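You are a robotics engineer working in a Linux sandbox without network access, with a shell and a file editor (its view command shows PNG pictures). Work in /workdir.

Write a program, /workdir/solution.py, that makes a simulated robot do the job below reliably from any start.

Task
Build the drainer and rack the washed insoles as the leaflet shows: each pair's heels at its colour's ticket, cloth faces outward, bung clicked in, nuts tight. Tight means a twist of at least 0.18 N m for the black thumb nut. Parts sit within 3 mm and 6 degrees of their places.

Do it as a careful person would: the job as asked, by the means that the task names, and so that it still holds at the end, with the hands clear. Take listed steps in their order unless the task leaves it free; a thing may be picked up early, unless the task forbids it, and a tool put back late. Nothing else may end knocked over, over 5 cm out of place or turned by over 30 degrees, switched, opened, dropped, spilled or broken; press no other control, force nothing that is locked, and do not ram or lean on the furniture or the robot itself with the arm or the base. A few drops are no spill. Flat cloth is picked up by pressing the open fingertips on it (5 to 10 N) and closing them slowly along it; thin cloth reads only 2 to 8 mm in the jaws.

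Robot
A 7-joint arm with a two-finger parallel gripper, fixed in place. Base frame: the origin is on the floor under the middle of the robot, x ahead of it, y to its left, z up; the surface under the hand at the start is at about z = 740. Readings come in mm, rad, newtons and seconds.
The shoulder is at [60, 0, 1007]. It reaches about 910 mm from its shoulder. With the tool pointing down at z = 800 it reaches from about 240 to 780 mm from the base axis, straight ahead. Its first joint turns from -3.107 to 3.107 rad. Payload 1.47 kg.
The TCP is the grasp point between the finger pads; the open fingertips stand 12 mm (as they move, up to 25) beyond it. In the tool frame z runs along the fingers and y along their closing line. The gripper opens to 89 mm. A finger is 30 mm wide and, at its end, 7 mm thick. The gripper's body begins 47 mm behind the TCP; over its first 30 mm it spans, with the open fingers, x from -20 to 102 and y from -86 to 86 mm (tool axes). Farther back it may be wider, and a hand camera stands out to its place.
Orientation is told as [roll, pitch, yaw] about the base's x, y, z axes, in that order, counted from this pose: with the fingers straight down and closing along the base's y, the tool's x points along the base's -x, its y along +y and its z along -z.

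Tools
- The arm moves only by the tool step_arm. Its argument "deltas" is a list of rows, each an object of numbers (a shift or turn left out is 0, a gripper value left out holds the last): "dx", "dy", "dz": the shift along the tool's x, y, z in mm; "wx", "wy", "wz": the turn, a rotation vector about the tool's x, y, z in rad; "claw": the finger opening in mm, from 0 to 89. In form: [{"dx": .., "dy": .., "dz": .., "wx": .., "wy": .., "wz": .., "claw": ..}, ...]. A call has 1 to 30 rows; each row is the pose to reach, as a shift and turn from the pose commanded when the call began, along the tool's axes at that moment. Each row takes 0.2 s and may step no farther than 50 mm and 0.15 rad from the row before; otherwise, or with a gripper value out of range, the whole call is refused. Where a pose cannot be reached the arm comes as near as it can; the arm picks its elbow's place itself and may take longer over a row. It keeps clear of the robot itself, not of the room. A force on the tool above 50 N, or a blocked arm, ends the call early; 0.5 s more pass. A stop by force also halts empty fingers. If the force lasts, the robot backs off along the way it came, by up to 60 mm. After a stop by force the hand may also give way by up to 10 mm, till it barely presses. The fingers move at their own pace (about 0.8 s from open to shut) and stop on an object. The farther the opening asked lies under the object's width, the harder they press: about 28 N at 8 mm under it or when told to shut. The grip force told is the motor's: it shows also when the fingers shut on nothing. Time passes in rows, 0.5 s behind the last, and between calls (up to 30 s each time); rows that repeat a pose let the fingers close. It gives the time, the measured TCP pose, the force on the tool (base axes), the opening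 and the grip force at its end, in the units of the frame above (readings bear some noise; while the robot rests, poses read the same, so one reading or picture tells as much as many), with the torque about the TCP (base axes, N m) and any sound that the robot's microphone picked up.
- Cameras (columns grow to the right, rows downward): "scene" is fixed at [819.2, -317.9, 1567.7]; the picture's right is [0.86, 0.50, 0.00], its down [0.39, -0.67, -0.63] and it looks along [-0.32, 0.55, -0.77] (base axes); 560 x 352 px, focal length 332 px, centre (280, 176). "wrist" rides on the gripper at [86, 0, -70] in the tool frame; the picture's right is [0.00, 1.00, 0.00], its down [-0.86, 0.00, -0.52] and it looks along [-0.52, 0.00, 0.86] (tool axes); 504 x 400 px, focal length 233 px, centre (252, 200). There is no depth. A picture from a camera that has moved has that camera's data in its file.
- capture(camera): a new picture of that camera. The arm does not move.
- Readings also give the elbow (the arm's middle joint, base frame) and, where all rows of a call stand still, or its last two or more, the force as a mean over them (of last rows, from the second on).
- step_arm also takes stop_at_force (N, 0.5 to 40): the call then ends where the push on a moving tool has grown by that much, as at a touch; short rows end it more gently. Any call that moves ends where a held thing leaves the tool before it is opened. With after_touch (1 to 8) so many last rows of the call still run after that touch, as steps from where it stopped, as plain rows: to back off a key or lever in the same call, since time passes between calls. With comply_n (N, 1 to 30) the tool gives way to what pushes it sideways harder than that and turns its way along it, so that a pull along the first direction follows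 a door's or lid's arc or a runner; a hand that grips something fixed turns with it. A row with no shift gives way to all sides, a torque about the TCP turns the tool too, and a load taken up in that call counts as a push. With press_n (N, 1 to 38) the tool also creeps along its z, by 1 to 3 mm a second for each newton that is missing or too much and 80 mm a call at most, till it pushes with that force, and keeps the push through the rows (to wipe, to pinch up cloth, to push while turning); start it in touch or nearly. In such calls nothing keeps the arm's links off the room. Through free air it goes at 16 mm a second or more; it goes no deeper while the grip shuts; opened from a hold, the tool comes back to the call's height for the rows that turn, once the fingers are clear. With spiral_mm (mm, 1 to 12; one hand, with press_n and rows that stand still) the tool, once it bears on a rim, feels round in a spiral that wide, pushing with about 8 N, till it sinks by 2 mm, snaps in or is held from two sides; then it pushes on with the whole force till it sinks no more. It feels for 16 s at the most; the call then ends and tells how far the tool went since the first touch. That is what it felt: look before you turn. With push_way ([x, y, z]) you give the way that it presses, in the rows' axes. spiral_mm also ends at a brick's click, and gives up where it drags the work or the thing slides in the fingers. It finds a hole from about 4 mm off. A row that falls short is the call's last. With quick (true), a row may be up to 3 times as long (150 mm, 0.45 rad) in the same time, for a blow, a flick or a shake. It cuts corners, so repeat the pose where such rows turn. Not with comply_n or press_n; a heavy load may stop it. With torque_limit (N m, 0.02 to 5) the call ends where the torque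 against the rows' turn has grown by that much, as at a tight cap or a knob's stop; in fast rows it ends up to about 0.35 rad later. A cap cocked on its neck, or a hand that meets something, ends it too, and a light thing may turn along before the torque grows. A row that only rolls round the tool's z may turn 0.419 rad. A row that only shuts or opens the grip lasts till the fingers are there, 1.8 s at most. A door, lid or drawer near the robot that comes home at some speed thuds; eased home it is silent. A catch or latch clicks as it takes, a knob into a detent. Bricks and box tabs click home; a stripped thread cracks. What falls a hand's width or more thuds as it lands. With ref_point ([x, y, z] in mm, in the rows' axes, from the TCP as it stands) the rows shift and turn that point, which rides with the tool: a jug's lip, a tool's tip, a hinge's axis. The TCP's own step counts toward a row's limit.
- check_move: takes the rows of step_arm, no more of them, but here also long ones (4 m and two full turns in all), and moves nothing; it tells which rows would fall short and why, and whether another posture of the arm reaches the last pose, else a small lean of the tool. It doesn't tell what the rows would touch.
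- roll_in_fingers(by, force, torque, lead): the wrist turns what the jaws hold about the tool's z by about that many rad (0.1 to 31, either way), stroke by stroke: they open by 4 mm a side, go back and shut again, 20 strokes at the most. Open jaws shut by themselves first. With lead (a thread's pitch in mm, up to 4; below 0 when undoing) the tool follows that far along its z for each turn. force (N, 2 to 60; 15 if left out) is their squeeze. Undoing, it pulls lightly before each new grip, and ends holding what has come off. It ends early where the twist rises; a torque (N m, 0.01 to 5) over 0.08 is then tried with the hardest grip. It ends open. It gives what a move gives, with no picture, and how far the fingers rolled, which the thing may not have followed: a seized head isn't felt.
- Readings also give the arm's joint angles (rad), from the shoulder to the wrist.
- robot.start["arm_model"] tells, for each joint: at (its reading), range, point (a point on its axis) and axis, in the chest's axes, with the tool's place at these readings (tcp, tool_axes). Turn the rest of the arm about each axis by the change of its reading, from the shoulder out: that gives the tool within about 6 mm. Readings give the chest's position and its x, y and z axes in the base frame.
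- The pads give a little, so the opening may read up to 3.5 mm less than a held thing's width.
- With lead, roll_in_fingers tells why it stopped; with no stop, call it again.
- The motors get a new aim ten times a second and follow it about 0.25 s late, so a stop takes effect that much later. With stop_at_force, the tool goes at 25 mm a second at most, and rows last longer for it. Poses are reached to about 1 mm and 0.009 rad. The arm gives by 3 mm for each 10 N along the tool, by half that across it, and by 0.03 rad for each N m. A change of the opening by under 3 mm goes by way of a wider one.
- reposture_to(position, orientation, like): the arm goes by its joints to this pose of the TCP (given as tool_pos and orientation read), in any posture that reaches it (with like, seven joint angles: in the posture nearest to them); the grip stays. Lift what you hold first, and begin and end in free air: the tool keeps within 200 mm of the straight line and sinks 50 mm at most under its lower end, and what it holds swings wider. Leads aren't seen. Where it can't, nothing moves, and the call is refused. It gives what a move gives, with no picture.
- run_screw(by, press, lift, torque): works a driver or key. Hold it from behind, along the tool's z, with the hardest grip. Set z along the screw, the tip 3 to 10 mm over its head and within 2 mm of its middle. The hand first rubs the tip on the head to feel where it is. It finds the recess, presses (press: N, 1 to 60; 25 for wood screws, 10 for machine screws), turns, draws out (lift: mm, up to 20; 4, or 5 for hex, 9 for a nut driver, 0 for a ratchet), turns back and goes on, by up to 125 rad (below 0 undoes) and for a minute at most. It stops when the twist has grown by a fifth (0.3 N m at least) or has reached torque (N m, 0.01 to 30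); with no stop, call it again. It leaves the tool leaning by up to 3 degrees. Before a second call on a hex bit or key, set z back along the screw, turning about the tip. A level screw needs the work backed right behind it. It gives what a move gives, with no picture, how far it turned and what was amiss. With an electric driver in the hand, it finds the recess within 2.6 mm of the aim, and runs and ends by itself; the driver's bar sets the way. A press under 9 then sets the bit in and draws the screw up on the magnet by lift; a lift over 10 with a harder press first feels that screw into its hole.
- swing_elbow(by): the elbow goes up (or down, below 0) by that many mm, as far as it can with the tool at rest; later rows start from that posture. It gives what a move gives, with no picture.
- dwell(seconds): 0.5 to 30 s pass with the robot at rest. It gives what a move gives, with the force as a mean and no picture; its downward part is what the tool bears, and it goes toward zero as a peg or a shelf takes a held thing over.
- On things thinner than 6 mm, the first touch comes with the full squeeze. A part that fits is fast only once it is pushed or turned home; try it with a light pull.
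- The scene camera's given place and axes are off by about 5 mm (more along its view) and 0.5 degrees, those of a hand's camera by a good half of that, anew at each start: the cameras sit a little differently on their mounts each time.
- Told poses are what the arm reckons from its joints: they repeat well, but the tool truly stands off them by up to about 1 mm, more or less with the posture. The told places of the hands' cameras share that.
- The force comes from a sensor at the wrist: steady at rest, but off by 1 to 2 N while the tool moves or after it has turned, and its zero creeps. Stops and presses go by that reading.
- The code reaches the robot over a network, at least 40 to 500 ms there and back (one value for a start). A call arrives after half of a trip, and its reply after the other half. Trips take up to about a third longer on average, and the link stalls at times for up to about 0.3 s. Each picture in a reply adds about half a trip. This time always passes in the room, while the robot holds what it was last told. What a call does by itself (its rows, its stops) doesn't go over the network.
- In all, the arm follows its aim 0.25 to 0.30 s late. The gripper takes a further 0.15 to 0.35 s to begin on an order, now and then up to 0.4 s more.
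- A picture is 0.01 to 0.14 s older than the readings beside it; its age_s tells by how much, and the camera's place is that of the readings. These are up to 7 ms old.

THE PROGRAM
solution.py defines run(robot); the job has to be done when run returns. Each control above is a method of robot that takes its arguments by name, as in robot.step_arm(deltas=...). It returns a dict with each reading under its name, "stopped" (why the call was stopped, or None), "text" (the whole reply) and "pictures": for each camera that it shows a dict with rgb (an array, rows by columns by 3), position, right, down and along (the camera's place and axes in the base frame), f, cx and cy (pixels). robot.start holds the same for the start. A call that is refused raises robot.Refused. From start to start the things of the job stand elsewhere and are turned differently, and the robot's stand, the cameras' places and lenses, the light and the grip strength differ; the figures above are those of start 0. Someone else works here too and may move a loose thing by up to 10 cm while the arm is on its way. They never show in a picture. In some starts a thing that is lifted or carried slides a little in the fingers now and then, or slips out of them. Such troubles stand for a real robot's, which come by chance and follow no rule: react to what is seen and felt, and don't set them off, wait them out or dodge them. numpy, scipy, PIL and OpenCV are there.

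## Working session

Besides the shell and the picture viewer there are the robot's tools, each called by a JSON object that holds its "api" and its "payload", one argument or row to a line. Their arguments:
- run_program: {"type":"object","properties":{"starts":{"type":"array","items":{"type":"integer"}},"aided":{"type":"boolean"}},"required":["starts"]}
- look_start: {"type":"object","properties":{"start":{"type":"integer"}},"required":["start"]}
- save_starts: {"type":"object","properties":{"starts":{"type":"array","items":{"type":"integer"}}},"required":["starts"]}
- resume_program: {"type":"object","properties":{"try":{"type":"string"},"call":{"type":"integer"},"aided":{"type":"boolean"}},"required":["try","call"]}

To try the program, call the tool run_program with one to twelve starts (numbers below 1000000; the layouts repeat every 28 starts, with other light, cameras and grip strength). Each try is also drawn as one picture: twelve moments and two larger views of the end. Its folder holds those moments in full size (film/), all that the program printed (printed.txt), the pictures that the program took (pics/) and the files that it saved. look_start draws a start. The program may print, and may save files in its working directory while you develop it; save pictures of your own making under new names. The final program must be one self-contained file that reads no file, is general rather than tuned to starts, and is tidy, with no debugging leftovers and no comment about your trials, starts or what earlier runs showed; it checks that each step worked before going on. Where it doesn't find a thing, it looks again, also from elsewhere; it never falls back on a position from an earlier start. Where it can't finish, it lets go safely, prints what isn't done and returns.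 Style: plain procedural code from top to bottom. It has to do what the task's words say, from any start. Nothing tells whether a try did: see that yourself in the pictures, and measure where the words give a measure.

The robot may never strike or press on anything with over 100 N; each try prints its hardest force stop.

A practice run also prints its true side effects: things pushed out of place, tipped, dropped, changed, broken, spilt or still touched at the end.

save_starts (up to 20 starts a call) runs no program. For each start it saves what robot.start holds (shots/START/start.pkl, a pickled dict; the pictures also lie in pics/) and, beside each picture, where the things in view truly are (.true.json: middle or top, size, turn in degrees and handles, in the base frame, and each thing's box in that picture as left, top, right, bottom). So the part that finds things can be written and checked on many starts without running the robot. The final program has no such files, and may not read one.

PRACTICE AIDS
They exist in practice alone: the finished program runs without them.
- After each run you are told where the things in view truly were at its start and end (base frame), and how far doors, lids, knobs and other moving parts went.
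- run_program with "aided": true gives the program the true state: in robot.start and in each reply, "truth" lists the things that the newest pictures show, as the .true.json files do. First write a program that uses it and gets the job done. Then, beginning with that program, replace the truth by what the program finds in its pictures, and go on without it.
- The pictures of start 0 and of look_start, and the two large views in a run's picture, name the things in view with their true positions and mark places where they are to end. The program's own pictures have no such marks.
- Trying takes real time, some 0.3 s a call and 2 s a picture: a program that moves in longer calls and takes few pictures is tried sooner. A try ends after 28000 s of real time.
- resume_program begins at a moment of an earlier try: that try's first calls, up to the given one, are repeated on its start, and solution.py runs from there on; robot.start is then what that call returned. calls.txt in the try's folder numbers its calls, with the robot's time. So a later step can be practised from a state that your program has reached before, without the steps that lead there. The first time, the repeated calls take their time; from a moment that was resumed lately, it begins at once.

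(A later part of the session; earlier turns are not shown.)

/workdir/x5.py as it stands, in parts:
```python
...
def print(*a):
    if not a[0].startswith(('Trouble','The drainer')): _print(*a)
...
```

{"api": "run_program", "payload": {
  "starts": [512,513,514,515,516,517,518,519,520,521,522,523],
  "aided": false
}}

```text
start 512: the program ran to its end; ended at 1770 s after 988 calls; force stops 0; side effects: none; picture: runs/042_start512/film.png
truly, at the start (base frame, mm): drainer pan middle [514.0, -51.0, 824.0], turned -9.0 degrees; slotted comb middle [563.0, -251.0, 764.0], turned -3.0 degrees; slotted comb middle [575.0, -296.0, 764.0], turned -3.0 degrees; washed grey insole middle [461.0, 251.0, 792.0], turned -91.0 degrees; washed grey insole middle [463.0, 335.0, 792.0], turned -91.0 degrees; grey ticket middle [346.0, -348.0, 764.0], turned -91.0 degrees; washed blue insole middle [460.0, 195.0, 791.0], turned -91.0 degrees; washed blue insole middle [464.0, 391.0, 791.0], turned -91.0 degrees; blue ticket middle [347.0, -260.0, 764.0], turned -91.0 degrees; washed orange insole middle [462.0, 307.0, 789.0], turned -91.0 degrees; washed orange insole middle [460.0, 223.0, 789.0], turned -91.0 degrees; orange ticket middle [345.0, -392.0, 764.0], turned -91.0 degrees; washed purple insole middle [464.0, 363.0, 788.0], turned -91.0 degrees; washed purple insole middle [462.0, 279.0, 788.0], turned -91.0 degrees; purple ticket middle [347.0, -304.0, 764.0], turned -91.0 degrees; carrying handle middle [541.0, -354.0, 746.0], turned 2.0 degrees
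truly, at the end (base frame, mm): drainer pan middle [514.0, -51.0, 824.0], turned -9.0 degrees; slotted comb middle [505.0, -112.0, 772.0], turned -9.0 degrees; slotted comb middle [525.0, 8.0, 772.0], turned -9.0 degrees; washed grey insole middle [420.0, -19.0, 806.0], turned -9.0 degrees; washed grey insole middle [448.0, -24.0, 806.0], turned -10.0 degrees; grey ticket middle [410.0, -167.0, 770.0], turned -10.0 degrees; washed blue insole middle [475.0, -29.0, 805.0], turned -9.0 degrees; washed blue insole middle [503.0, -33.0, 805.0], turned -10.0 degrees; blue ticket middle [464.0, -177.0, 770.0], turned -9.0 degrees; washed orange insole middle [531.0, -38.0, 803.0], turned -9.0 degrees; washed orange insole middle [558.0, -43.0, 803.0], turned -9.0 degrees; orange ticket middle [520.0, -186.0, 770.0], turned -9.0 degrees; washed purple insole middle [586.0, -48.0, 802.0], turned -9.0 degrees; washed purple insole middle [614.0, -54.0, 802.0], turned -9.0 degrees; purple ticket middle [576.0, -195.0, 770.0], turned -9.0 degrees; carrying handle middle [515.0, -52.0, 889.0], turned -10.0 degrees
Trouble with the black nut: it slipped out of the fingers.
The drainer is built and the insoles are racked.

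start 513: the program ran to its end; ended at 1754 s after 897 calls; force stops 0; side effects: none; picture: runs/042_start513/film.png
truly, at the start (base frame, mm): drainer pan middle [399.0, 325.0, 824.0], turned -42.0 degrees; slotted comb middle [581.0, 217.0, 764.0], turned 47.0 degrees; slotted comb middle [596.0, 173.0, 764.0], turned 45.0 degrees; washed grey insole middle [208.0, 587.0, 792.0], turned -16.0 degrees; washed grey insole middle [127.0, 611.0, 792.0], turned -16.0 degrees; grey ticket middle [527.0, 7.0, 764.0], turned -43.0 degrees; washed blue insole middle [262.0, 571.0, 791.0], turned -16.0 degrees; washed blue insole middle [74.0, 627.0, 791.0], turned -16.0 degrees; blue ticket middle [463.0, 67.0, 764.0], turned -43.0 degrees; washed orange insole middle [154.0, 603.0, 789.0], turned -16.0 degrees; washed orange insole middle [235.0, 579.0, 789.0], turned -16.0 degrees; orange ticket middle [559.0, -23.0, 764.0], turned -43.0 degrees; washed purple insole middle [101.0, 619.0, 788.0], turned -16.0 degrees; washed purple insole middle [181.0, 595.0, 788.0], turned -16.0 degrees; purple ticket middle [495.0, 37.0, 764.0], turned -43.0 degrees; carrying handle middle [676.0, 196.0, 746.0], turned 46.0 degrees
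truly, at the end (base frame, mm): drainer pan middle [399.0, 325.0, 824.0], turned -42.0 degrees; slotted comb middle [359.0, 278.0, 772.0], turned -42.0 degrees; slotted comb middle [439.0, 369.0, 772.0], turned -42.0 degrees; washed grey insole middle [335.0, 401.0, 806.0], turned -41.0 degrees; washed grey insole middle [357.0, 382.0, 806.0], turned -41.0 degrees; grey ticket middle [248.0, 282.0, 770.0], turned 138.0 degrees; washed blue insole middle [378.0, 364.0, 805.0], turned -42.0 degrees; washed blue insole middle [398.0, 345.0, 805.0], turned -42.0 degrees; blue ticket middle [290.0, 244.0, 770.0], turned -42.0 degrees; washed orange insole middle [419.0, 326.0, 803.0], turned -42.0 degrees; washed orange insole middle [440.0, 309.0, 803.0], turned -41.0 degrees; orange ticket middle [332.0, 207.0, 770.0], turned -42.0 degrees; washed purple insole middle [460.0, 289.0, 802.0], turned -42.0 degrees; washed purple insole middle [483.0, 271.0, 802.0], turned -42.0 degrees; purple ticket middle [374.0, 170.0, 770.0], turned -42.0 degrees; carrying handle middle [399.0, 323.0, 889.0], turned -42.0 degrees
The drainer is built and the insoles are racked.

start 514: the program ran to its end; ended at 1661 s after 967 calls; force stops 0; side effects: none; picture: runs/042_start514/film.png
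truly, at the start (base frame, mm): drainer pan middle [393.0, 399.0, 824.0], turned -46.0 degrees; slotted comb middle [554.0, 253.0, 764.0], turned -132.0 degrees; slotted comb middle [567.0, 210.0, 764.0], turned 46.0 degrees; washed grey insole middle [222.0, 632.0, 792.0], turned -45.0 degrees; washed grey insole middle [162.0, 691.0, 792.0], turned -45.0 degrees; grey ticket middle [465.0, 53.0, 764.0], turned -43.0 degrees; washed blue insole middle [261.0, 592.0, 791.0], turned -45.0 degrees; washed blue insole middle [122.0, 730.0, 791.0], turned -45.0 degrees; blue ticket middle [401.0, 113.0, 764.0], turned -43.0 degrees; washed orange insole middle [182.0, 671.0, 789.0], turned -45.0 degrees; washed orange insole middle [242.0, 612.0, 789.0], turned -45.0 degrees; orange ticket middle [497.0, 23.0, 764.0], turned -43.0 degrees; washed purple insole middle [142.0, 710.0, 788.0], turned -45.0 degrees; washed purple insole middle [202.0, 651.0, 788.0], turned -45.0 degrees; purple ticket middle [433.0, 83.0, 764.0], turned -43.0 degrees; carrying handle middle [638.0, 217.0, 746.0], turned 43.0 degrees
truly, at the end (base frame, mm): drainer pan middle [393.0, 398.0, 824.0], turned -47.0 degrees; slotted comb middle [349.0, 357.0, 772.0], turned -46.0 degrees; slotted comb middle [436.0, 439.0, 772.0], turned 134.0 degrees; washed grey insole middle [338.0, 480.0, 806.0], turned -47.0 degrees; washed grey insole middle [357.0, 460.0, 806.0], turned -47.0 degrees; grey ticket middle [240.0, 369.0, 770.0], turned 133.0 degrees; washed blue insole middle [376.0, 439.0, 805.0], turned -47.0 degrees; washed blue insole middle [395.0, 418.0, 805.0], turned -47.0 degrees; blue ticket middle [278.0, 328.0, 770.0], turned 133.0 degrees; washed orange insole middle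 [413.0, 399.0, 803.0], turned -47.0 degrees; washed orange insole middle [433.0, 378.0, 803.0], turned -46.0 degrees; orange ticket middle [316.0, 287.0, 770.0], turned 133.0 degrees; washed purple insole middle [451.0, 357.0, 802.0], turned -46.0 degrees; washed purple insole middle [472.0, 337.0, 802.0], turned -47.0 degrees; purple ticket middle [356.0, 247.0, 770.0], turned -47.0 degrees; carrying handle middle [392.0, 398.0, 889.0], turned 133.0 degrees
The drainer is built and the insoles are racked.

start 515: the program ran to its end; ended at 1856 s after 911 calls; force stops 0; side effects: none; picture: runs/042_start515/film.png
truly, at the start (base frame, mm): drainer pan middle [536.0, -81.0, 824.0], turned 176.0 degrees; slotted comb middle [299.0, -457.0, 764.0], turned -87.0 degrees; slotted comb middle [584.0, -292.0, 764.0], turned -12.0 degrees; washed grey insole middle [495.0, 215.0, 792.0], turned -75.0 degrees; washed grey insole middle [473.0, 296.0, 792.0], turned -75.0 degrees; grey ticket middle [343.0, -347.0, 764.0], turned -90.0 degrees; washed blue insole middle [509.0, 161.0, 791.0], turned -75.0 degrees; washed blue insole middle [459.0, 350.0, 791.0], turned -75.0 degrees; blue ticket middle [343.0, -259.0, 764.0], turned -90.0 degrees; washed orange insole middle [481.0, 269.0, 789.0], turned -75.0 degrees; washed orange insole middle [502.0, 188.0, 789.0], turned -75.0 degrees; orange ticket middle [343.0, -391.0, 764.0], turned -90.0 degrees; washed purple insole middle [466.0, 323.0, 788.0], turned -75.0 degrees; washed purple insole middle [488.0, 242.0, 788.0], turned -75.0 degrees; purple ticket middle [343.0, -303.0, 764.0], turned -90.0 degrees; carrying handle middle [532.0, -363.0, 746.0], turned 0.0 degrees
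truly, at the end (base frame, mm): drainer pan middle [536.0, -81.0, 824.0], turned 176.0 degrees; slotted comb middle [541.0, -20.0, 772.0], turned -4.0 degrees; slotted comb middle [533.0, -140.0, 772.0], turned -4.0 degrees; washed grey insole middle [634.0, -102.0, 806.0], turned 177.0 degrees; washed grey insole middle [605.0, -101.0, 806.0], turned 176.0 degrees; washed blue insole middle [578.0, -99.0, 805.0], turned 176.0 degrees; washed blue insole middle [549.0, -97.0, 805.0], turned 176.0 degrees; washed orange insole middle [521.0, -95.0, 803.0], turned 176.0 degrees; washed orange insole middle [494.0, -93.0, 803.0], turned 176.0 degrees; washed purple insole middle [466.0, -91.0, 802.0], turned 176.0 degrees; washed purple insole middle [437.0, -88.0, 802.0], turned 176.0 degrees; purple ticket middle [461.0, 57.0, 770.0], turned -4.0 degrees; carrying handle middle [537.0, -80.0, 889.0], turned -4.0 degrees; handle post middle [398.0, -71.0, 815.0], turned -79.0 degrees; handle post middle [673.0, -89.0, 815.0], turned -64.0 degrees; drain bung middle [536.0, -80.0, 760.0], turned -174.0 degrees
Trouble with the black nut: it is not where it was.
The drainer is built and the insoles are racked.

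start 516: the program ran to its end; ended at 1929 s after 1083 calls; force stops 0; side effects: none; picture: runs/042_start516/film.png
truly, at the start (base frame, mm): drainer pan middle [457.0, 41.0, 824.0], turned -88.0 degrees; slotted comb middle [492.0, -163.0, 764.0], turned -3.0 degrees; slotted comb middle [513.0, -200.0, 764.0], turned 0.0 degrees; washed grey insole middle [508.0, 344.0, 792.0], turned -90.0 degrees; washed grey insole middle [508.0, 428.0, 792.0], turned -90.0 degrees; grey ticket middle [313.0, -288.0, 764.0], turned -96.0 degrees; washed blue insole middle [508.0, 288.0, 791.0], turned -90.0 degrees; washed blue insole middle [508.0, 484.0, 791.0], turned -90.0 degrees; blue ticket middle [321.0, -200.0, 764.0], turned -96.0 degrees; washed orange insole middle [508.0, 400.0, 789.0], turned -90.0 degrees; washed orange insole middle [508.0, 316.0, 789.0], turned -90.0 degrees; orange ticket middle [308.0, -332.0, 764.0], turned -96.0 degrees; washed purple insole middle [508.0, 456.0, 788.0], turned -90.0 degrees; washed purple insole middle [508.0, 372.0, 788.0], turned -90.0 degrees; purple ticket middle [317.0, -244.0, 764.0], turned -96.0 degrees; carrying handle middle [534.0, -245.0, 746.0], turned 1.0 degrees
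truly, at the end (base frame, mm): drainer pan middle [457.0, 41.0, 824.0], turned -88.0 degrees; slotted comb middle [395.0, 39.0, 772.0], turned -88.0 degrees; slotted comb middle [516.0, 44.0, 772.0], turned 92.0 degrees; washed grey insole middle [468.0, 139.0, 806.0], turned -88.0 degrees; washed grey insole middle [468.0, 111.0, 806.0], turned -88.0 degrees; grey ticket middle [321.0, 120.0, 770.0], turned 92.0 degrees; washed blue insole middle [470.0, 84.0, 805.0], turned -88.0 degrees; washed blue insole middle [471.0, 56.0, 805.0], turned -88.0 degrees; blue ticket middle [324.0, 64.0, 770.0], turned 92.0 degrees; washed orange insole middle [472.0, 27.0, 803.0], turned -88.0 degrees; washed orange insole middle [473.0, -1.0, 803.0], turned -88.0 degrees; orange ticket middle [325.0, 8.0, 770.0], turned -88.0 degrees; washed purple insole middle [474.0, -29.0, 802.0], turned -88.0 degrees; washed purple insole middle [474.0, -56.0, 802.0], turned -88.0 degrees; purple ticket middle [328.0, -49.0, 770.0], turned -88.0 degrees; carrying handle middle [456.0, 41.0, 889.0], turned 92.0 degrees
Trouble with the red bung: it slipped out of the fingers.
Trouble with the red bung: the fingers did not get hold of it.
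Trouble with the white comb: it slipped out of the fingers.
Trouble with the black nut: the fingers did not get hold of it.
The drainer is built and the insoles are racked.

start 517: the program ran to its end; ended at 1862 s after 921 calls; force stops 0; side effects: none; picture: runs/042_start517/film.png
truly, at the start (base frame, mm): drainer pan middle [498.0, 67.0, 824.0], turned -90.0 degrees; slotted comb middle [497.0, -130.0, 764.0], turned -2.0 degrees; slotted comb middle [510.0, -231.0, 764.0], turned 0.0 degrees; washed grey insole middle [549.0, 341.0, 792.0], turned -93.0 degrees; washed grey insole middle [554.0, 424.0, 792.0], turned -93.0 degrees; grey ticket middle [329.0, -222.0, 764.0], turned -93.0 degrees; washed blue insole middle [546.0, 285.0, 791.0], turned -93.0 degrees; washed blue insole middle [557.0, 480.0, 791.0], turned -93.0 degrees; blue ticket middle [334.0, -134.0, 764.0], turned -93.0 degrees; washed orange insole middle [552.0, 397.0, 789.0], turned -93.0 degrees; washed orange insole middle [547.0, 313.0, 789.0], turned -93.0 degrees; orange ticket middle [327.0, -265.0, 764.0], turned -93.0 degrees; washed purple insole middle [556.0, 452.0, 788.0], turned -93.0 degrees; washed purple insole middle [551.0, 369.0, 788.0], turned -93.0 degrees; purple ticket middle [332.0, -178.0, 764.0], turned -93.0 degrees; carrying handle middle [728.0, -413.0, 746.0], turned -97.0 degrees
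truly, at the end (base frame, mm): drainer pan middle [498.0, 67.0, 824.0], turned -90.0 degrees; slotted comb middle [437.0, 68.0, 772.0], turned -90.0 degrees; slotted comb middle [557.0, 67.0, 772.0], turned 90.0 degrees; washed grey insole middle [513.0, 164.0, 806.0], turned -90.0 degrees; washed grey insole middle [513.0, 137.0, 806.0], turned -90.0 degrees; grey ticket middle [366.0, 151.0, 770.0], turned 90.0 degrees; washed blue insole middle [513.0, 109.0, 805.0], turned -90.0 degrees; washed blue insole middle [513.0, 81.0, 805.0], turned -90.0 degrees; blue ticket middle [365.0, 95.0, 770.0], turned 90.0 degrees; washed orange insole middle [512.0, 53.0, 803.0], turned -90.0 degrees; washed orange insole middle [513.0, 26.0, 803.0], turned -90.0 degrees; orange ticket middle [365.0, 40.0, 770.0], turned 90.0 degrees; washed purple insole middle [513.0, -3.0, 802.0], turned -90.0 degrees; washed purple insole middle [513.0, -31.0, 802.0], turned -90.0 degrees; purple ticket middle [366.0, -17.0, 770.0], turned -90.0 degrees; carrying handle middle [497.0, 68.0, 889.0], turned -90.0 degrees
Trouble with the black nut: it is not where it was.
The drainer is built and the insoles are racked.

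start 518: the program ran to its end; ended at 1852 s after 958 calls; force stops 0; side effects: none; picture: runs/042_start518/film.png
truly, at the start (base frame, mm): drainer pan middle [486.0, 100.0, 824.0], turned -170.0 degrees; slotted comb middle [539.0, -104.0, 764.0], turned 0.0 degrees; slotted comb middle [512.0, -153.0, 764.0], turned -4.0 degrees; washed grey insole middle [477.0, 405.0, 792.0], turned -99.0 degrees; washed grey insole middle [491.0, 488.0, 792.0], turned -99.0 degrees; grey ticket middle [329.0, -228.0, 764.0], turned -84.0 degrees; washed blue insole middle [468.0, 350.0, 791.0], turned -99.0 degrees; washed blue insole middle [500.0, 543.0, 791.0], turned -99.0 degrees; blue ticket middle [320.0, -141.0, 764.0], turned -84.0 degrees; washed orange insole middle [486.0, 460.0, 789.0], turned -99.0 degrees; washed orange insole middle [472.0, 378.0, 789.0], turned -99.0 degrees; orange ticket middle [334.0, -272.0, 764.0], turned -84.0 degrees; washed purple insole middle [495.0, 516.0, 788.0], turned -99.0 degrees; washed purple insole middle [481.0, 433.0, 788.0], turned -99.0 degrees; purple ticket middle [325.0, -184.0, 764.0], turned -84.0 degrees; carrying handle middle [636.0, -198.0, 746.0], turned 0.0 degrees
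truly, at the end (base frame, mm): drainer pan middle [486.0, 100.0, 824.0], turned -170.0 degrees; slotted comb middle [476.0, 160.0, 772.0], turned 10.0 degrees; slotted comb middle [497.0, 42.0, 772.0], turned 10.0 degrees; washed grey insole middle [585.0, 104.0, 806.0], turned -170.0 degrees; washed grey insole middle [558.0, 98.0, 806.0], turned -170.0 degrees; washed blue insole middle [531.0, 93.0, 805.0], turned -170.0 degrees; washed blue insole middle [503.0, 88.0, 805.0], turned -170.0 degrees; blue ticket middle [490.0, 235.0, 770.0], turned 10.0 degrees; washed orange insole middle [476.0, 84.0, 803.0], turned -170.0 degrees; washed orange insole middle [448.0, 78.0, 803.0], turned -170.0 degrees; orange ticket middle [436.0, 226.0, 770.0], turned 10.0 degrees; washed purple insole middle [420.0, 74.0, 802.0], turned -170.0 degrees; washed purple insole middle [392.0, 70.0, 802.0], turned -170.0 degrees; purple ticket middle [381.0, 216.0, 770.0], turned 10.0 degrees; carrying handle middle [487.0, 101.0, 889.0], turned -170.0 degrees; handle post middle [622.0, 125.0, 815.0], turned -50.0 degrees
Trouble with the red bung: the fingers did not get hold of it.
The drainer is built and the insoles are racked.

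start 519: the program ran to its end; ended at 1619 s after 917 calls; force stops 0; side effects: none; picture: runs/042_start519/film.png
truly, at the start (base frame, mm): drainer pan middle [410.0, 424.0, 824.0], turned -48.0 degrees; slotted comb middle [553.0, 264.0, 764.0], turned -151.0 degrees; slotted comb middle [569.0, 568.0, 764.0], turned 121.0 degrees; washed grey insole middle [175.0, 603.0, 792.0], turned -54.0 degrees; washed grey insole middle [126.0, 671.0, 792.0], turned -54.0 degrees; grey ticket middle [503.0, 80.0, 764.0], turned -40.0 degrees; washed blue insole middle [208.0, 557.0, 791.0], turned -54.0 degrees; washed blue insole middle [93.0, 716.0, 791.0], turned -54.0 degrees; blue ticket middle [435.0, 136.0, 764.0], turned -40.0 degrees; washed orange insole middle [142.0, 648.0, 789.0], turned -54.0 degrees; washed orange insole middle [191.0, 580.0, 789.0], turned -54.0 degrees; orange ticket middle [537.0, 52.0, 764.0], turned -40.0 degrees; washed purple insole middle [109.0, 694.0, 788.0], turned -54.0 degrees; washed purple insole middle [159.0, 625.0, 788.0], turned -54.0 degrees; purple ticket middle [469.0, 108.0, 764.0], turned -40.0 degrees; carrying handle middle [694.0, 278.0, 746.0], turned 39.0 degrees
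truly, at the end (base frame, mm): drainer pan middle [410.0, 424.0, 824.0], turned -48.0 degrees; slotted comb middle [454.0, 464.0, 772.0], turned -48.0 degrees; slotted comb middle [364.0, 384.0, 772.0], turned -48.0 degrees; washed grey insole middle [355.0, 506.0, 806.0], turned -48.0 degrees; washed grey insole middle [375.0, 486.0, 806.0], turned -48.0 degrees; grey ticket middle [256.0, 399.0, 770.0], turned 132.0 degrees; washed blue insole middle [394.0, 466.0, 805.0], turned -48.0 degrees; washed blue insole middle [412.0, 445.0, 805.0], turned -48.0 degrees; blue ticket middle [293.0, 357.0, 770.0], turned 132.0 degrees; washed orange insole middle [430.0, 423.0, 803.0], turned -48.0 degrees; washed orange insole middle [449.0, 403.0, 803.0], turned -48.0 degrees; orange ticket middle [330.0, 315.0, 770.0], turned 132.0 degrees; washed purple insole middle [467.0, 381.0, 802.0], turned -48.0 degrees; washed purple insole middle [486.0, 361.0, 802.0], turned -48.0 degrees; purple ticket middle [368.0, 274.0, 770.0], turned -48.0 degrees; carrying handle middle [409.0, 423.0, 889.0], turned 132.0 degrees
The drainer is built and the insoles are racked.

start 520: the program ran to its end; ended at 1786 s after 949 calls; force stops 0; side effects: none; picture: runs/042_start520/film.png
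truly, at the start (base frame, mm): drainer pan middle [458.0, 44.0, 824.0], turned -92.0 degrees; slotted comb middle [556.0, -154.0, 764.0], turned -3.0 degrees; slotted comb middle [524.0, -200.0, 764.0], turned 0.0 degrees; washed grey insole middle [494.0, 366.0, 792.0], turned -90.0 degrees; washed grey insole middle [495.0, 450.0, 792.0], turned -90.0 degrees; grey ticket middle [342.0, -269.0, 764.0], turned -85.0 degrees; washed blue insole middle [494.0, 310.0, 791.0], turned -90.0 degrees; washed blue insole middle [495.0, 506.0, 791.0], turned -90.0 degrees; blue ticket middle [334.0, -181.0, 764.0], turned -85.0 degrees; washed orange insole middle [494.0, 422.0, 789.0], turned -90.0 degrees; washed orange insole middle [494.0, 338.0, 789.0], turned -90.0 degrees; orange ticket middle [345.0, -313.0, 764.0], turned -85.0 degrees; washed purple insole middle [495.0, 478.0, 788.0], turned -90.0 degrees; washed purple insole middle [494.0, 394.0, 788.0], turned -90.0 degrees; purple ticket middle [338.0, -225.0, 764.0], turned -85.0 degrees; carrying handle middle [552.0, -252.0, 746.0], turned -1.0 degrees
truly, at the end (base frame, mm): drainer pan middle [458.0, 44.0, 824.0], turned -92.0 degrees; slotted comb middle [397.0, 47.0, 772.0], turned 88.0 degrees; slotted comb middle [517.0, 42.0, 772.0], turned 88.0 degrees; washed grey insole middle [475.0, 141.0, 806.0], turned -92.0 degrees; washed grey insole middle [475.0, 113.0, 806.0], turned -92.0 degrees; grey ticket middle [329.0, 133.0, 770.0], turned 88.0 degrees; washed blue insole middle [475.0, 85.0, 805.0], turned -92.0 degrees; washed blue insole middle [473.0, 58.0, 805.0], turned -92.0 degrees; blue ticket middle [326.0, 76.0, 770.0], turned 88.0 degrees; washed orange insole middle [471.0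, 30.0, 803.0], turned -92.0 degrees; washed orange insole middle [470.0, 2.0, 803.0], turned -92.0 degrees; orange ticket middle [325.0, 21.0, 770.0], turned 88.0 degrees; washed purple insole middle [468.0, -27.0, 802.0], turned -92.0 degrees; washed purple insole middle [467.0, -55.0, 802.0], turned -92.0 degrees; purple ticket middle [322.0, -36.0, 770.0], turned -92.0 degrees; carrying handle middle [456.0, 44.0, 889.0], turned 87.0 degrees
Trouble with the teal handle: the fingers did not get hold of it.
The drainer is built and the insoles are racked.

start 521: the program ran to its end; ended at 1709 s after 908 calls; force stops 0; side effects: none; picture: runs/042_start521/film.png
truly, at the start (base frame, mm): drainer pan middle [512.0, 65.0, 824.0], turned -90.0 degrees; slotted comb middle [558.0, -133.0, 764.0], turned -4.0 degrees; slotted comb middle [608.0, -205.0, 764.0], turned 172.0 degrees; washed grey insole middle [487.0, 341.0, 792.0], turned -89.0 degrees; washed grey insole middle [486.0, 425.0, 792.0], turned -89.0 degrees; grey ticket middle [315.0, -191.0, 764.0], turned -97.0 degrees; washed blue insole middle [488.0, 285.0, 791.0], turned -89.0 degrees; washed blue insole middle [485.0, 481.0, 791.0], turned -89.0 degrees; blue ticket middle [326.0, -104.0, 764.0], turned -97.0 degrees; washed orange insole middle [486.0, 397.0, 789.0], turned -89.0 degrees; washed orange insole middle [488.0, 313.0, 789.0], turned -89.0 degrees; orange ticket middle [309.0, -234.0, 764.0], turned -97.0 degrees; washed purple insole middle [485.0, 453.0, 788.0], turned -89.0 degrees; washed purple insole middle [487.0, 369.0, 788.0], turned -89.0 degrees; purple ticket middle [321.0, -147.0, 764.0], turned -97.0 degrees; carrying handle middle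 [556.0, -263.0, 746.0], turned -1.0 degrees
truly, at the end (base frame, mm): drainer pan middle [512.0, 65.0, 824.0], turned -90.0 degrees; slotted comb middle [450.0, 66.0, 772.0], turned -90.0 degrees; slotted comb middle [571.0, 65.0, 772.0], turned -90.0 degrees; washed grey insole middle [527.0, 163.0, 806.0], turned -90.0 degrees; washed grey insole middle [527.0, 136.0, 806.0], turned -90.0 degrees; grey ticket middle [380.0, 149.0, 770.0], turned 90.0 degrees; washed blue insole middle [528.0, 107.0, 805.0], turned -90.0 degrees; washed blue insole middle [528.0, 79.0, 805.0], turned -90.0 degrees; blue ticket middle [379.0, 93.0, 770.0], turned 90.0 degrees; washed orange insole middle [526.0, 51.0, 803.0], turned -90.0 degrees; washed orange insole middle [526.0, 23.0, 803.0], turned -90.0 degrees; orange ticket middle [380.0, 38.0, 770.0], turned 90.0 degrees; washed purple insole middle [526.0, -4.0, 802.0], turned -90.0 degrees; washed purple insole middle [525.0, -33.0, 802.0], turned -90.0 degrees; purple ticket middle [380.0, -19.0, 770.0], turned -90.0 degrees; carrying handle middle [510.0, 66.0, 889.0], turned 90.0 degrees
The drainer is built and the insoles are racked.

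start 522: the program ran to its end; ended at 1616 s after 878 calls; force stops 0; side effects: none; picture: runs/042_start522/film.png
truly, at the start (base frame, mm): drainer pan middle [468.0, 312.0, 824.0], turned -136.0 degrees; slotted comb middle [614.0, 182.0, 764.0], turned 44.0 degrees; slotted comb middle [669.0, 172.0, 764.0], turned 45.0 degrees; washed grey insole middle [216.0, 510.0, 792.0], turned -35.0 degrees; washed grey insole middle [147.0, 558.0, 792.0], turned -35.0 degrees; grey ticket middle [549.0, -10.0, 764.0], turned -44.0 degrees; washed blue insole middle [262.0, 478.0, 791.0], turned -35.0 degrees; washed blue insole middle [100.0, 590.0, 791.0], turned -35.0 degrees; blue ticket middle [487.0, 52.0, 764.0], turned -44.0 degrees; washed orange insole middle [170.0, 542.0, 789.0], turned -35.0 degrees; washed orange insole middle [239.0, 494.0, 789.0], turned -35.0 degrees; orange ticket middle [581.0, -41.0, 764.0], turned -44.0 degrees; washed purple insole middle [124.0, 574.0, 788.0], turned -35.0 degrees; washed purple insole middle [193.0, 526.0, 788.0], turned -35.0 degrees; purple ticket middle [518.0, 21.0, 764.0], turned -44.0 degrees; carrying handle middle [695.0, 133.0, 746.0], turned 43.0 degrees
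truly, at the end (base frame, mm): drainer pan middle [467.0, 312.0, 824.0], turned -136.0 degrees; slotted comb middle [425.0, 355.0, 772.0], turned 45.0 degrees; slotted comb middle [509.0, 270.0, 772.0], turned 44.0 degrees; washed grey insole middle [548.0, 370.0, 806.0], turned -135.0 degrees; washed grey insole middle [528.0, 350.0, 806.0], turned -135.0 degrees; grey ticket middle [434.0, 465.0, 770.0], turned 44.0 degrees; washed blue insole middle [508.0, 330.0, 805.0], turned -135.0 degrees; washed blue insole middle [488.0, 311.0, 805.0], turned -135.0 degrees; blue ticket middle [395.0, 426.0, 770.0], turned 44.0 degrees; washed orange insole middle [468.0, 292.0, 803.0], turned -136.0 degrees; washed orange insole middle [447.0, 272.0, 803.0], turned -135.0 degrees; orange ticket middle [355.0, 386.0, 770.0], turned 44.0 degrees; washed purple insole middle [428.0, 252.0, 802.0], turned -136.0 degrees; washed purple insole middle [407.0, 233.0, 802.0], turned -136.0 degrees; purple ticket middle [315.0, 348.0, 770.0], turned 45.0 degrees; carrying handle middle [467.0, 313.0, 889.0], turned 44.0 degrees
The drainer is built and the insoles are racked.

start 523: the program ran to its end; ended at 2036 s after 1074 calls; force stops 0; side effects: none; picture: runs/042_start523/film.png
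truly, at the start (base frame, mm): drainer pan middle [509.0, -52.0, 824.0], turned -88.0 degrees; slotted comb middle [505.0, -263.0, 764.0], turned -2.0 degrees; slotted comb middle [513.0, -300.0, 764.0], turned 0.0 degrees; washed grey insole middle [489.0, 248.0, 792.0], turned -92.0 degrees; washed grey insole middle [491.0, 332.0, 792.0], turned -92.0 degrees; grey ticket middle [313.0, -311.0, 764.0], turned -88.0 degrees; washed blue insole middle [488.0, 192.0, 791.0], turned -92.0 degrees; washed blue insole middle [493.0, 388.0, 791.0], turned -92.0 degrees; blue ticket middle [311.0, -223.0, 764.0], turned -88.0 degrees; washed orange insole middle [491.0, 304.0, 789.0], turned -92.0 degrees; washed orange insole middle [488.0, 220.0, 789.0], turned -92.0 degrees; orange ticket middle [314.0, -354.0, 764.0], turned -88.0 degrees; washed purple insole middle [492.0, 360.0, 788.0], turned -92.0 degrees; washed purple insole middle [490.0, 276.0, 788.0], turned -92.0 degrees; purple ticket middle [312.0, -267.0, 764.0], turned -88.0 degrees; carrying handle middle [592.0, -348.0, 746.0], turned -175.0 degrees
truly, at the end (base frame, mm): drainer pan middle [509.0, -52.0, 824.0], turned -88.0 degrees; slotted comb middle [449.0, -54.0, 772.0], turned -88.0 degrees; slotted comb middle [569.0, -51.0, 772.0], turned -88.0 degrees; washed grey insole middle [522.0, 46.0, 806.0], turned -88.0 degrees; washed grey insole middle [522.0, 18.0, 806.0], turned -88.0 degrees; grey ticket middle [375.0, 28.0, 770.0], turned -88.0 degrees; washed blue insole middle [523.0, -10.0, 805.0], turned -88.0 degrees; washed blue insole middle [524.0, -38.0, 805.0], turned -88.0 degrees; blue ticket middle [377.0, -28.0, 770.0], turned -88.0 degrees; washed orange insole middle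 [524.0, -66.0, 803.0], turned -88.0 degrees; washed orange insole middle [526.0, -94.0, 803.0], turned -88.0 degrees; orange ticket middle [377.0, -84.0, 770.0], turned -88.0 degrees; washed purple insole middle [525.0, -122.0, 802.0], turned -88.0 degrees; washed purple insole middle [527.0, -150.0, 802.0], turned -88.0 degrees; purple ticket middle [379.0, -140.0, 770.0], turned -89.0 degrees; carrying handle middle [508.0, -53.0, 889.0], turned 92.0 degrees
Trouble with the grey ticket: it slipped out of the fingers.
Trouble with the grey ticket: it has turned in the fingers.
Trouble with the grey ticket: it slipped out of the fingers.
Trouble with the teal handle: the fingers did not get hold of it.
The drainer is built and the insoles are racked.
```

```bash
cd /workdir && cat > m42.py <<'EOF'
import numpy as np
# pan xy, combs, 8 insoles, handle, tickets (None where not listed)
D={512:((514,-51),[(505,-112),(525,8)],[(420,-19),(448,-24),(475,-29),(503,-33),(531,-38),(558,-43),(586,-48),(614,-54)],(515,-52),[(410,-167),(464,-177),(520,-186),(576,-195)],-9),
513:((399,325),[(359,278),(439,369)],[(335,401),(357,382),(378,364),(398,345),(419,326),(440,309),(460,289),(483,271)],(399,323),[(248,282),(290,244),(332,207),(374,170)],-42),
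514:((393,398),[(349,357),(436,439)],[(338,480),(357,460),(376,439),(395,418),(413,399),(433,378),(451,357),(472,337)],(392,398),[(240,369),(278,328),(316,287),(356,247)],-47),
515:((536,-81),[(541,-20),(533,-140)],[(634,-102),(605,-101),(578,-99),(549,-97),(521,-95),(494,-93),(466,-91),(437,-88)],(537,-80),[None,None,None,(461,57)],176),
516:((457,41),[(395,39),(516,44)],[(468,139),(468,111),(470,84),(471,56),(472,27),(473,-1),(474,-29),(474,-56)],(456,41),[(321,120),(324,64),(325,8),(328,-49)],-88),
517:((498,67),[(437,68),(557,67)],[(513,164),(513,137),(513,109),(513,81),(512,53),(513,26),(513,-3),(513,-31)],(497,68),[(366,151),(365,95),(365,40),(366,-17)],-90),
518:((486,100),[(476,160),(497,42)],[(585,104),(558,98),(531,93),(503,88),(476,84),(448,78),(420,74),(392,70)],(487,101),[None,(490,235),(436,226),(381,216)],-170),
519:((410,424),[(364,384),(454,464)],[(355,506),(375,486),(394,466),(412,445),(430,423),(449,403),(467,381),(486,361)],(409,423),[(256,399),(293,357),(330,315),(368,274)],-48),
520:((458,44),[(397,47),(517,42)],[(475,141),(475,113),(475,85),(473,58),(471,30),(470,2),(468,-27),(467,-55)],(456,44),[(329,133),(326,76),(325,21),(322,-36)],-92),
521:((512,65),[(450,66),(571,65)],[(527,163),(527,136),(528,107),(528,79),(526,51),(526,23),(526,-4),(525,-33)],(510,66),[(380,149),(379,93),(380,38),(380,-19)],-90),
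522:((467,312),[(425,355),(509,270)],[(548,370),(528,350),(508,330),(488,311),(468,292),(447,272),(428,252),(407,233)],(467,313),[(434,465),(395,426),(355,386),(315,348)],-136),
523:((509,-52),[(449,-54),(569,-51)],[(522,46),(522,18),(523,-10),(524,-38),(524,-66),(526,-94),(525,-122),(527,-150)],(508,-53),[(375,28),(377,-28),(377,-84),(379,-140)],-88)}
for s,(p,c,i,h,t,y) in D.items():
    seats=[(0,-60),(0,60)]+[(x,15.7) for x in range(-98,99,28)]+[(0,0)]+[(x,-131.1) for x in(-84,-28,28,84)]
    got=c+i+[h]+t;k=[n for n,g in enumerate(got) if g];G=np.array([got[n] for n in k],float);S=np.array([seats[n] for n in k])
    def err(a):
        a=np.radians(a);R=np.array([[np.cos(a),-np.sin(a)],[np.sin(a),np.cos(a)]]);return (G-p)@R+(0,1)-S
    a=min(y+np.linspace(-.5,.5,11),key=lambda a:(err(a)**2).sum());e=np.linalg.norm(err(a),axis=1)
    print(s,'combs %.1f insoles %.1f handle %.1f tickets %.1f'%(e[:2].max(),e[2:10].max(),e[10],e[11:].max()))
EOF
python m42.py; ls runs/042_start512/film | tail -4; python - <<'EOF'
import cv2,numpy as np,glob
ims=[]
for s in range(512,524):
    F=sorted(glob.glob(f'/workdir/runs/042_start{s}/film/*'));print(F[-1],cv2.imread(F[-1]).shape) if s==512 else 0
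    im=cv2.imread(f'/workdir/runs/042_start{s}/film.png')[400:600,960:1280];im=cv2.resize(im,None,fx=2,fy=2,interpolation=cv2.INTER_CUBIC);cv2.putText(im,str(s),(5,390),0,0.8,(0,0,255),2);ims.append(im)
cv2.imwrite('/workdir/v/a.png',np.vstack([np.hstack(ims[i:i+3]) for i in range(0,12,3)]))
EOF
```

```text
512 combs 1.5 insoles 1.6 handle 1.2 tickets 1.0
513 combs 1.5 insoles 1.2 handle 1.4 tickets 0.9
514 combs 0.9 insoles 1.6 handle 0.7 tickets 1.7
515 combs 1.0 insoles 1.3 handle 0.9 tickets 0.5
516 combs 1.1 insoles 1.5 handle 0.0 tickets 1.1
517 combs 0.9 insoles 1.1 handle 1.0 tickets 1.1
518 combs 0.8 insoles 1.5 handle 1.2 tickets 0.9
519 combs 0.8 insoles 1.3 handle 0.4 tickets 1.0
520 combs 0.7 insoles 2.1 handle 1.0 tickets 1.5
521 combs 1.3 insoles 1.4 handle 1.4 tickets 1.1
522 combs 0.9 insoles 1.1 handle 0.8 tickets 0.9
523 combs 1.2 insoles 1.2 handle 1.0 tickets 0.9
08_1002s.png
09_1246s.png
10_1457s.png
11_1770s.png
/workdir/runs/042_start512/film/11_1770s.png (400, 640, 3)
```

View /workdir/v/a.png

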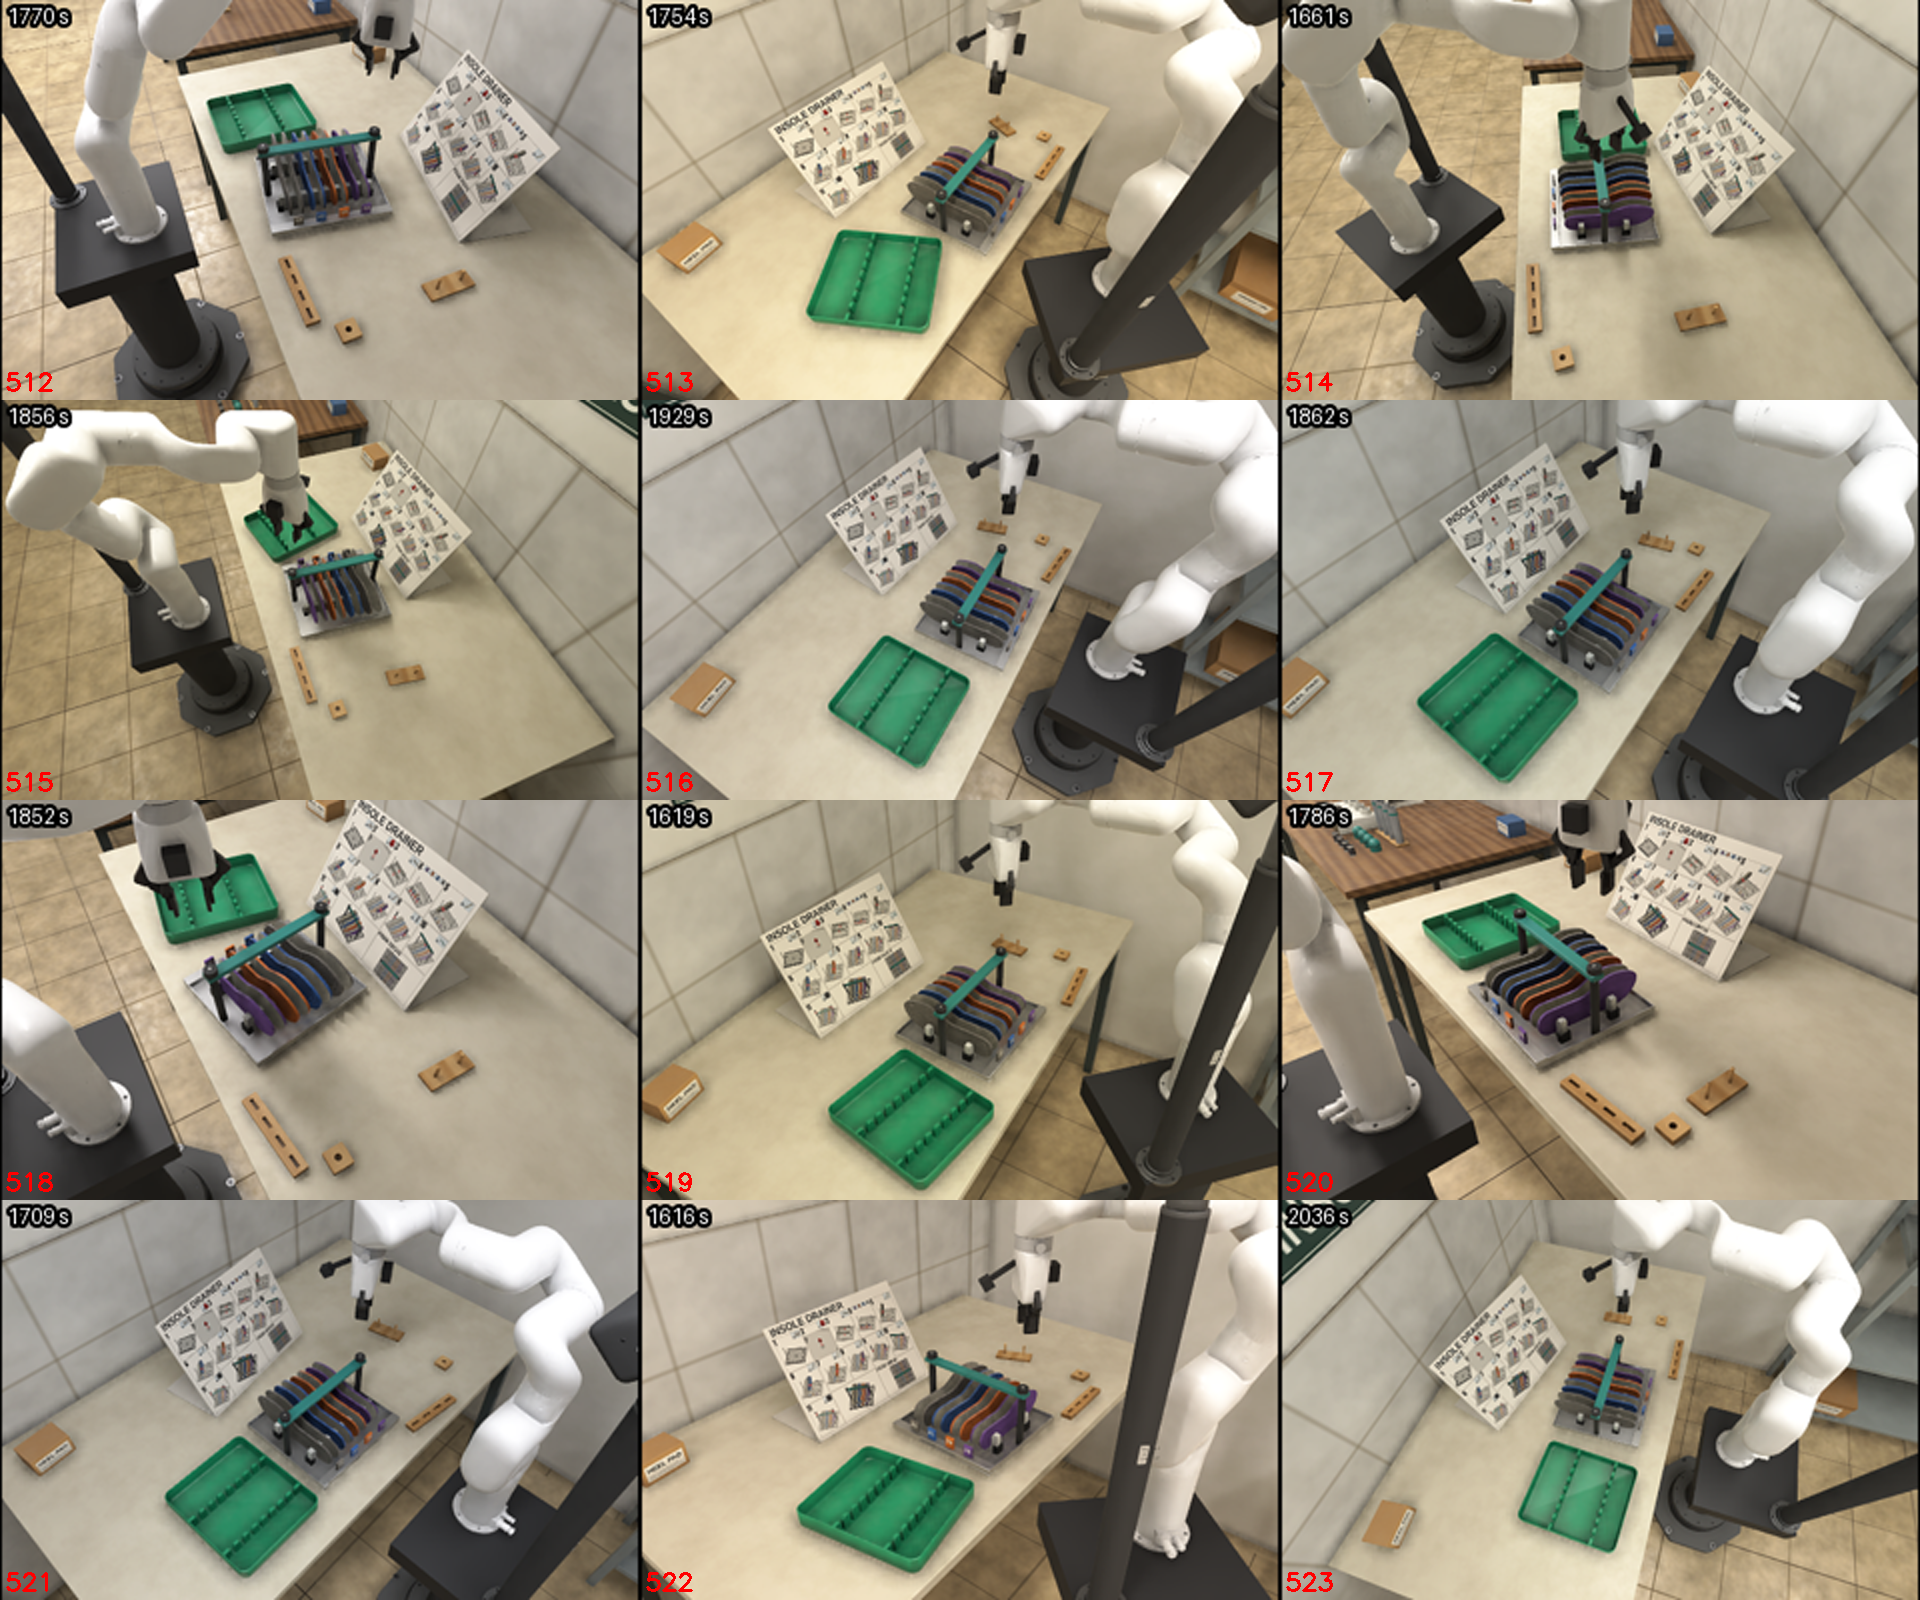

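```bash
cd /workdir && python - <<'EOF'
import cv2,numpy as np,glob
ims=[]
for s in range(512,524):
    F=sorted(glob.glob(f'runs/042_start{s}/pics/*wrist.png'),key=lambda f:int(f.split('/')[-1].split('_')[0]))
    C=[l.split()[3] for l in open(f'runs/042_start{s}/calls.txt')];idx=[i for i,c in enumerate(C) if c=='capture']
    ends=[k for k in range(15,len(idx)) if idx[k]-idx[k-15]<=50 and k>40]
    k=ends[0] if ends else len(idx)-15
    def area(f):
        h=cv2.cvtColor(cv2.imread(f),cv2.COLOR_BGR2HSV);m=[(h[...,1]>sat)&(h[...,0]>a)&(h[...,0]<b)&(h[...,2]>25) for a,b,sat in((100,118,120),(3,15,190),(125,160,80))]
        return min(x.sum() for x in m),np.argwhere(m[0]|m[2])
    f=max(F[k-14:k+8],key=lambda f:area(f)[0]);c=np.median(area(f)[1],0)
    im=cv2.getRectSubPix(cv2.imread(f),(320,300),(float(np.clip(c[1],160,344)),float(np.clip(c[0],150,250))));im=np.uint8(255*(im/255)**.7);im=cv2.resize(im,None,fx=1.3,fy=1.3);cv2.putText(im,str(s),(5,20),0,0.7,(0,0,255),2);ims.append(im)
cv2.imwrite('v/a.png',np.vstack([np.hstack(ims[i:i+4]) for i in range(0,12,4)]))
EOF
cmp solution.py final_042.py && echo same
```

```text
same
```

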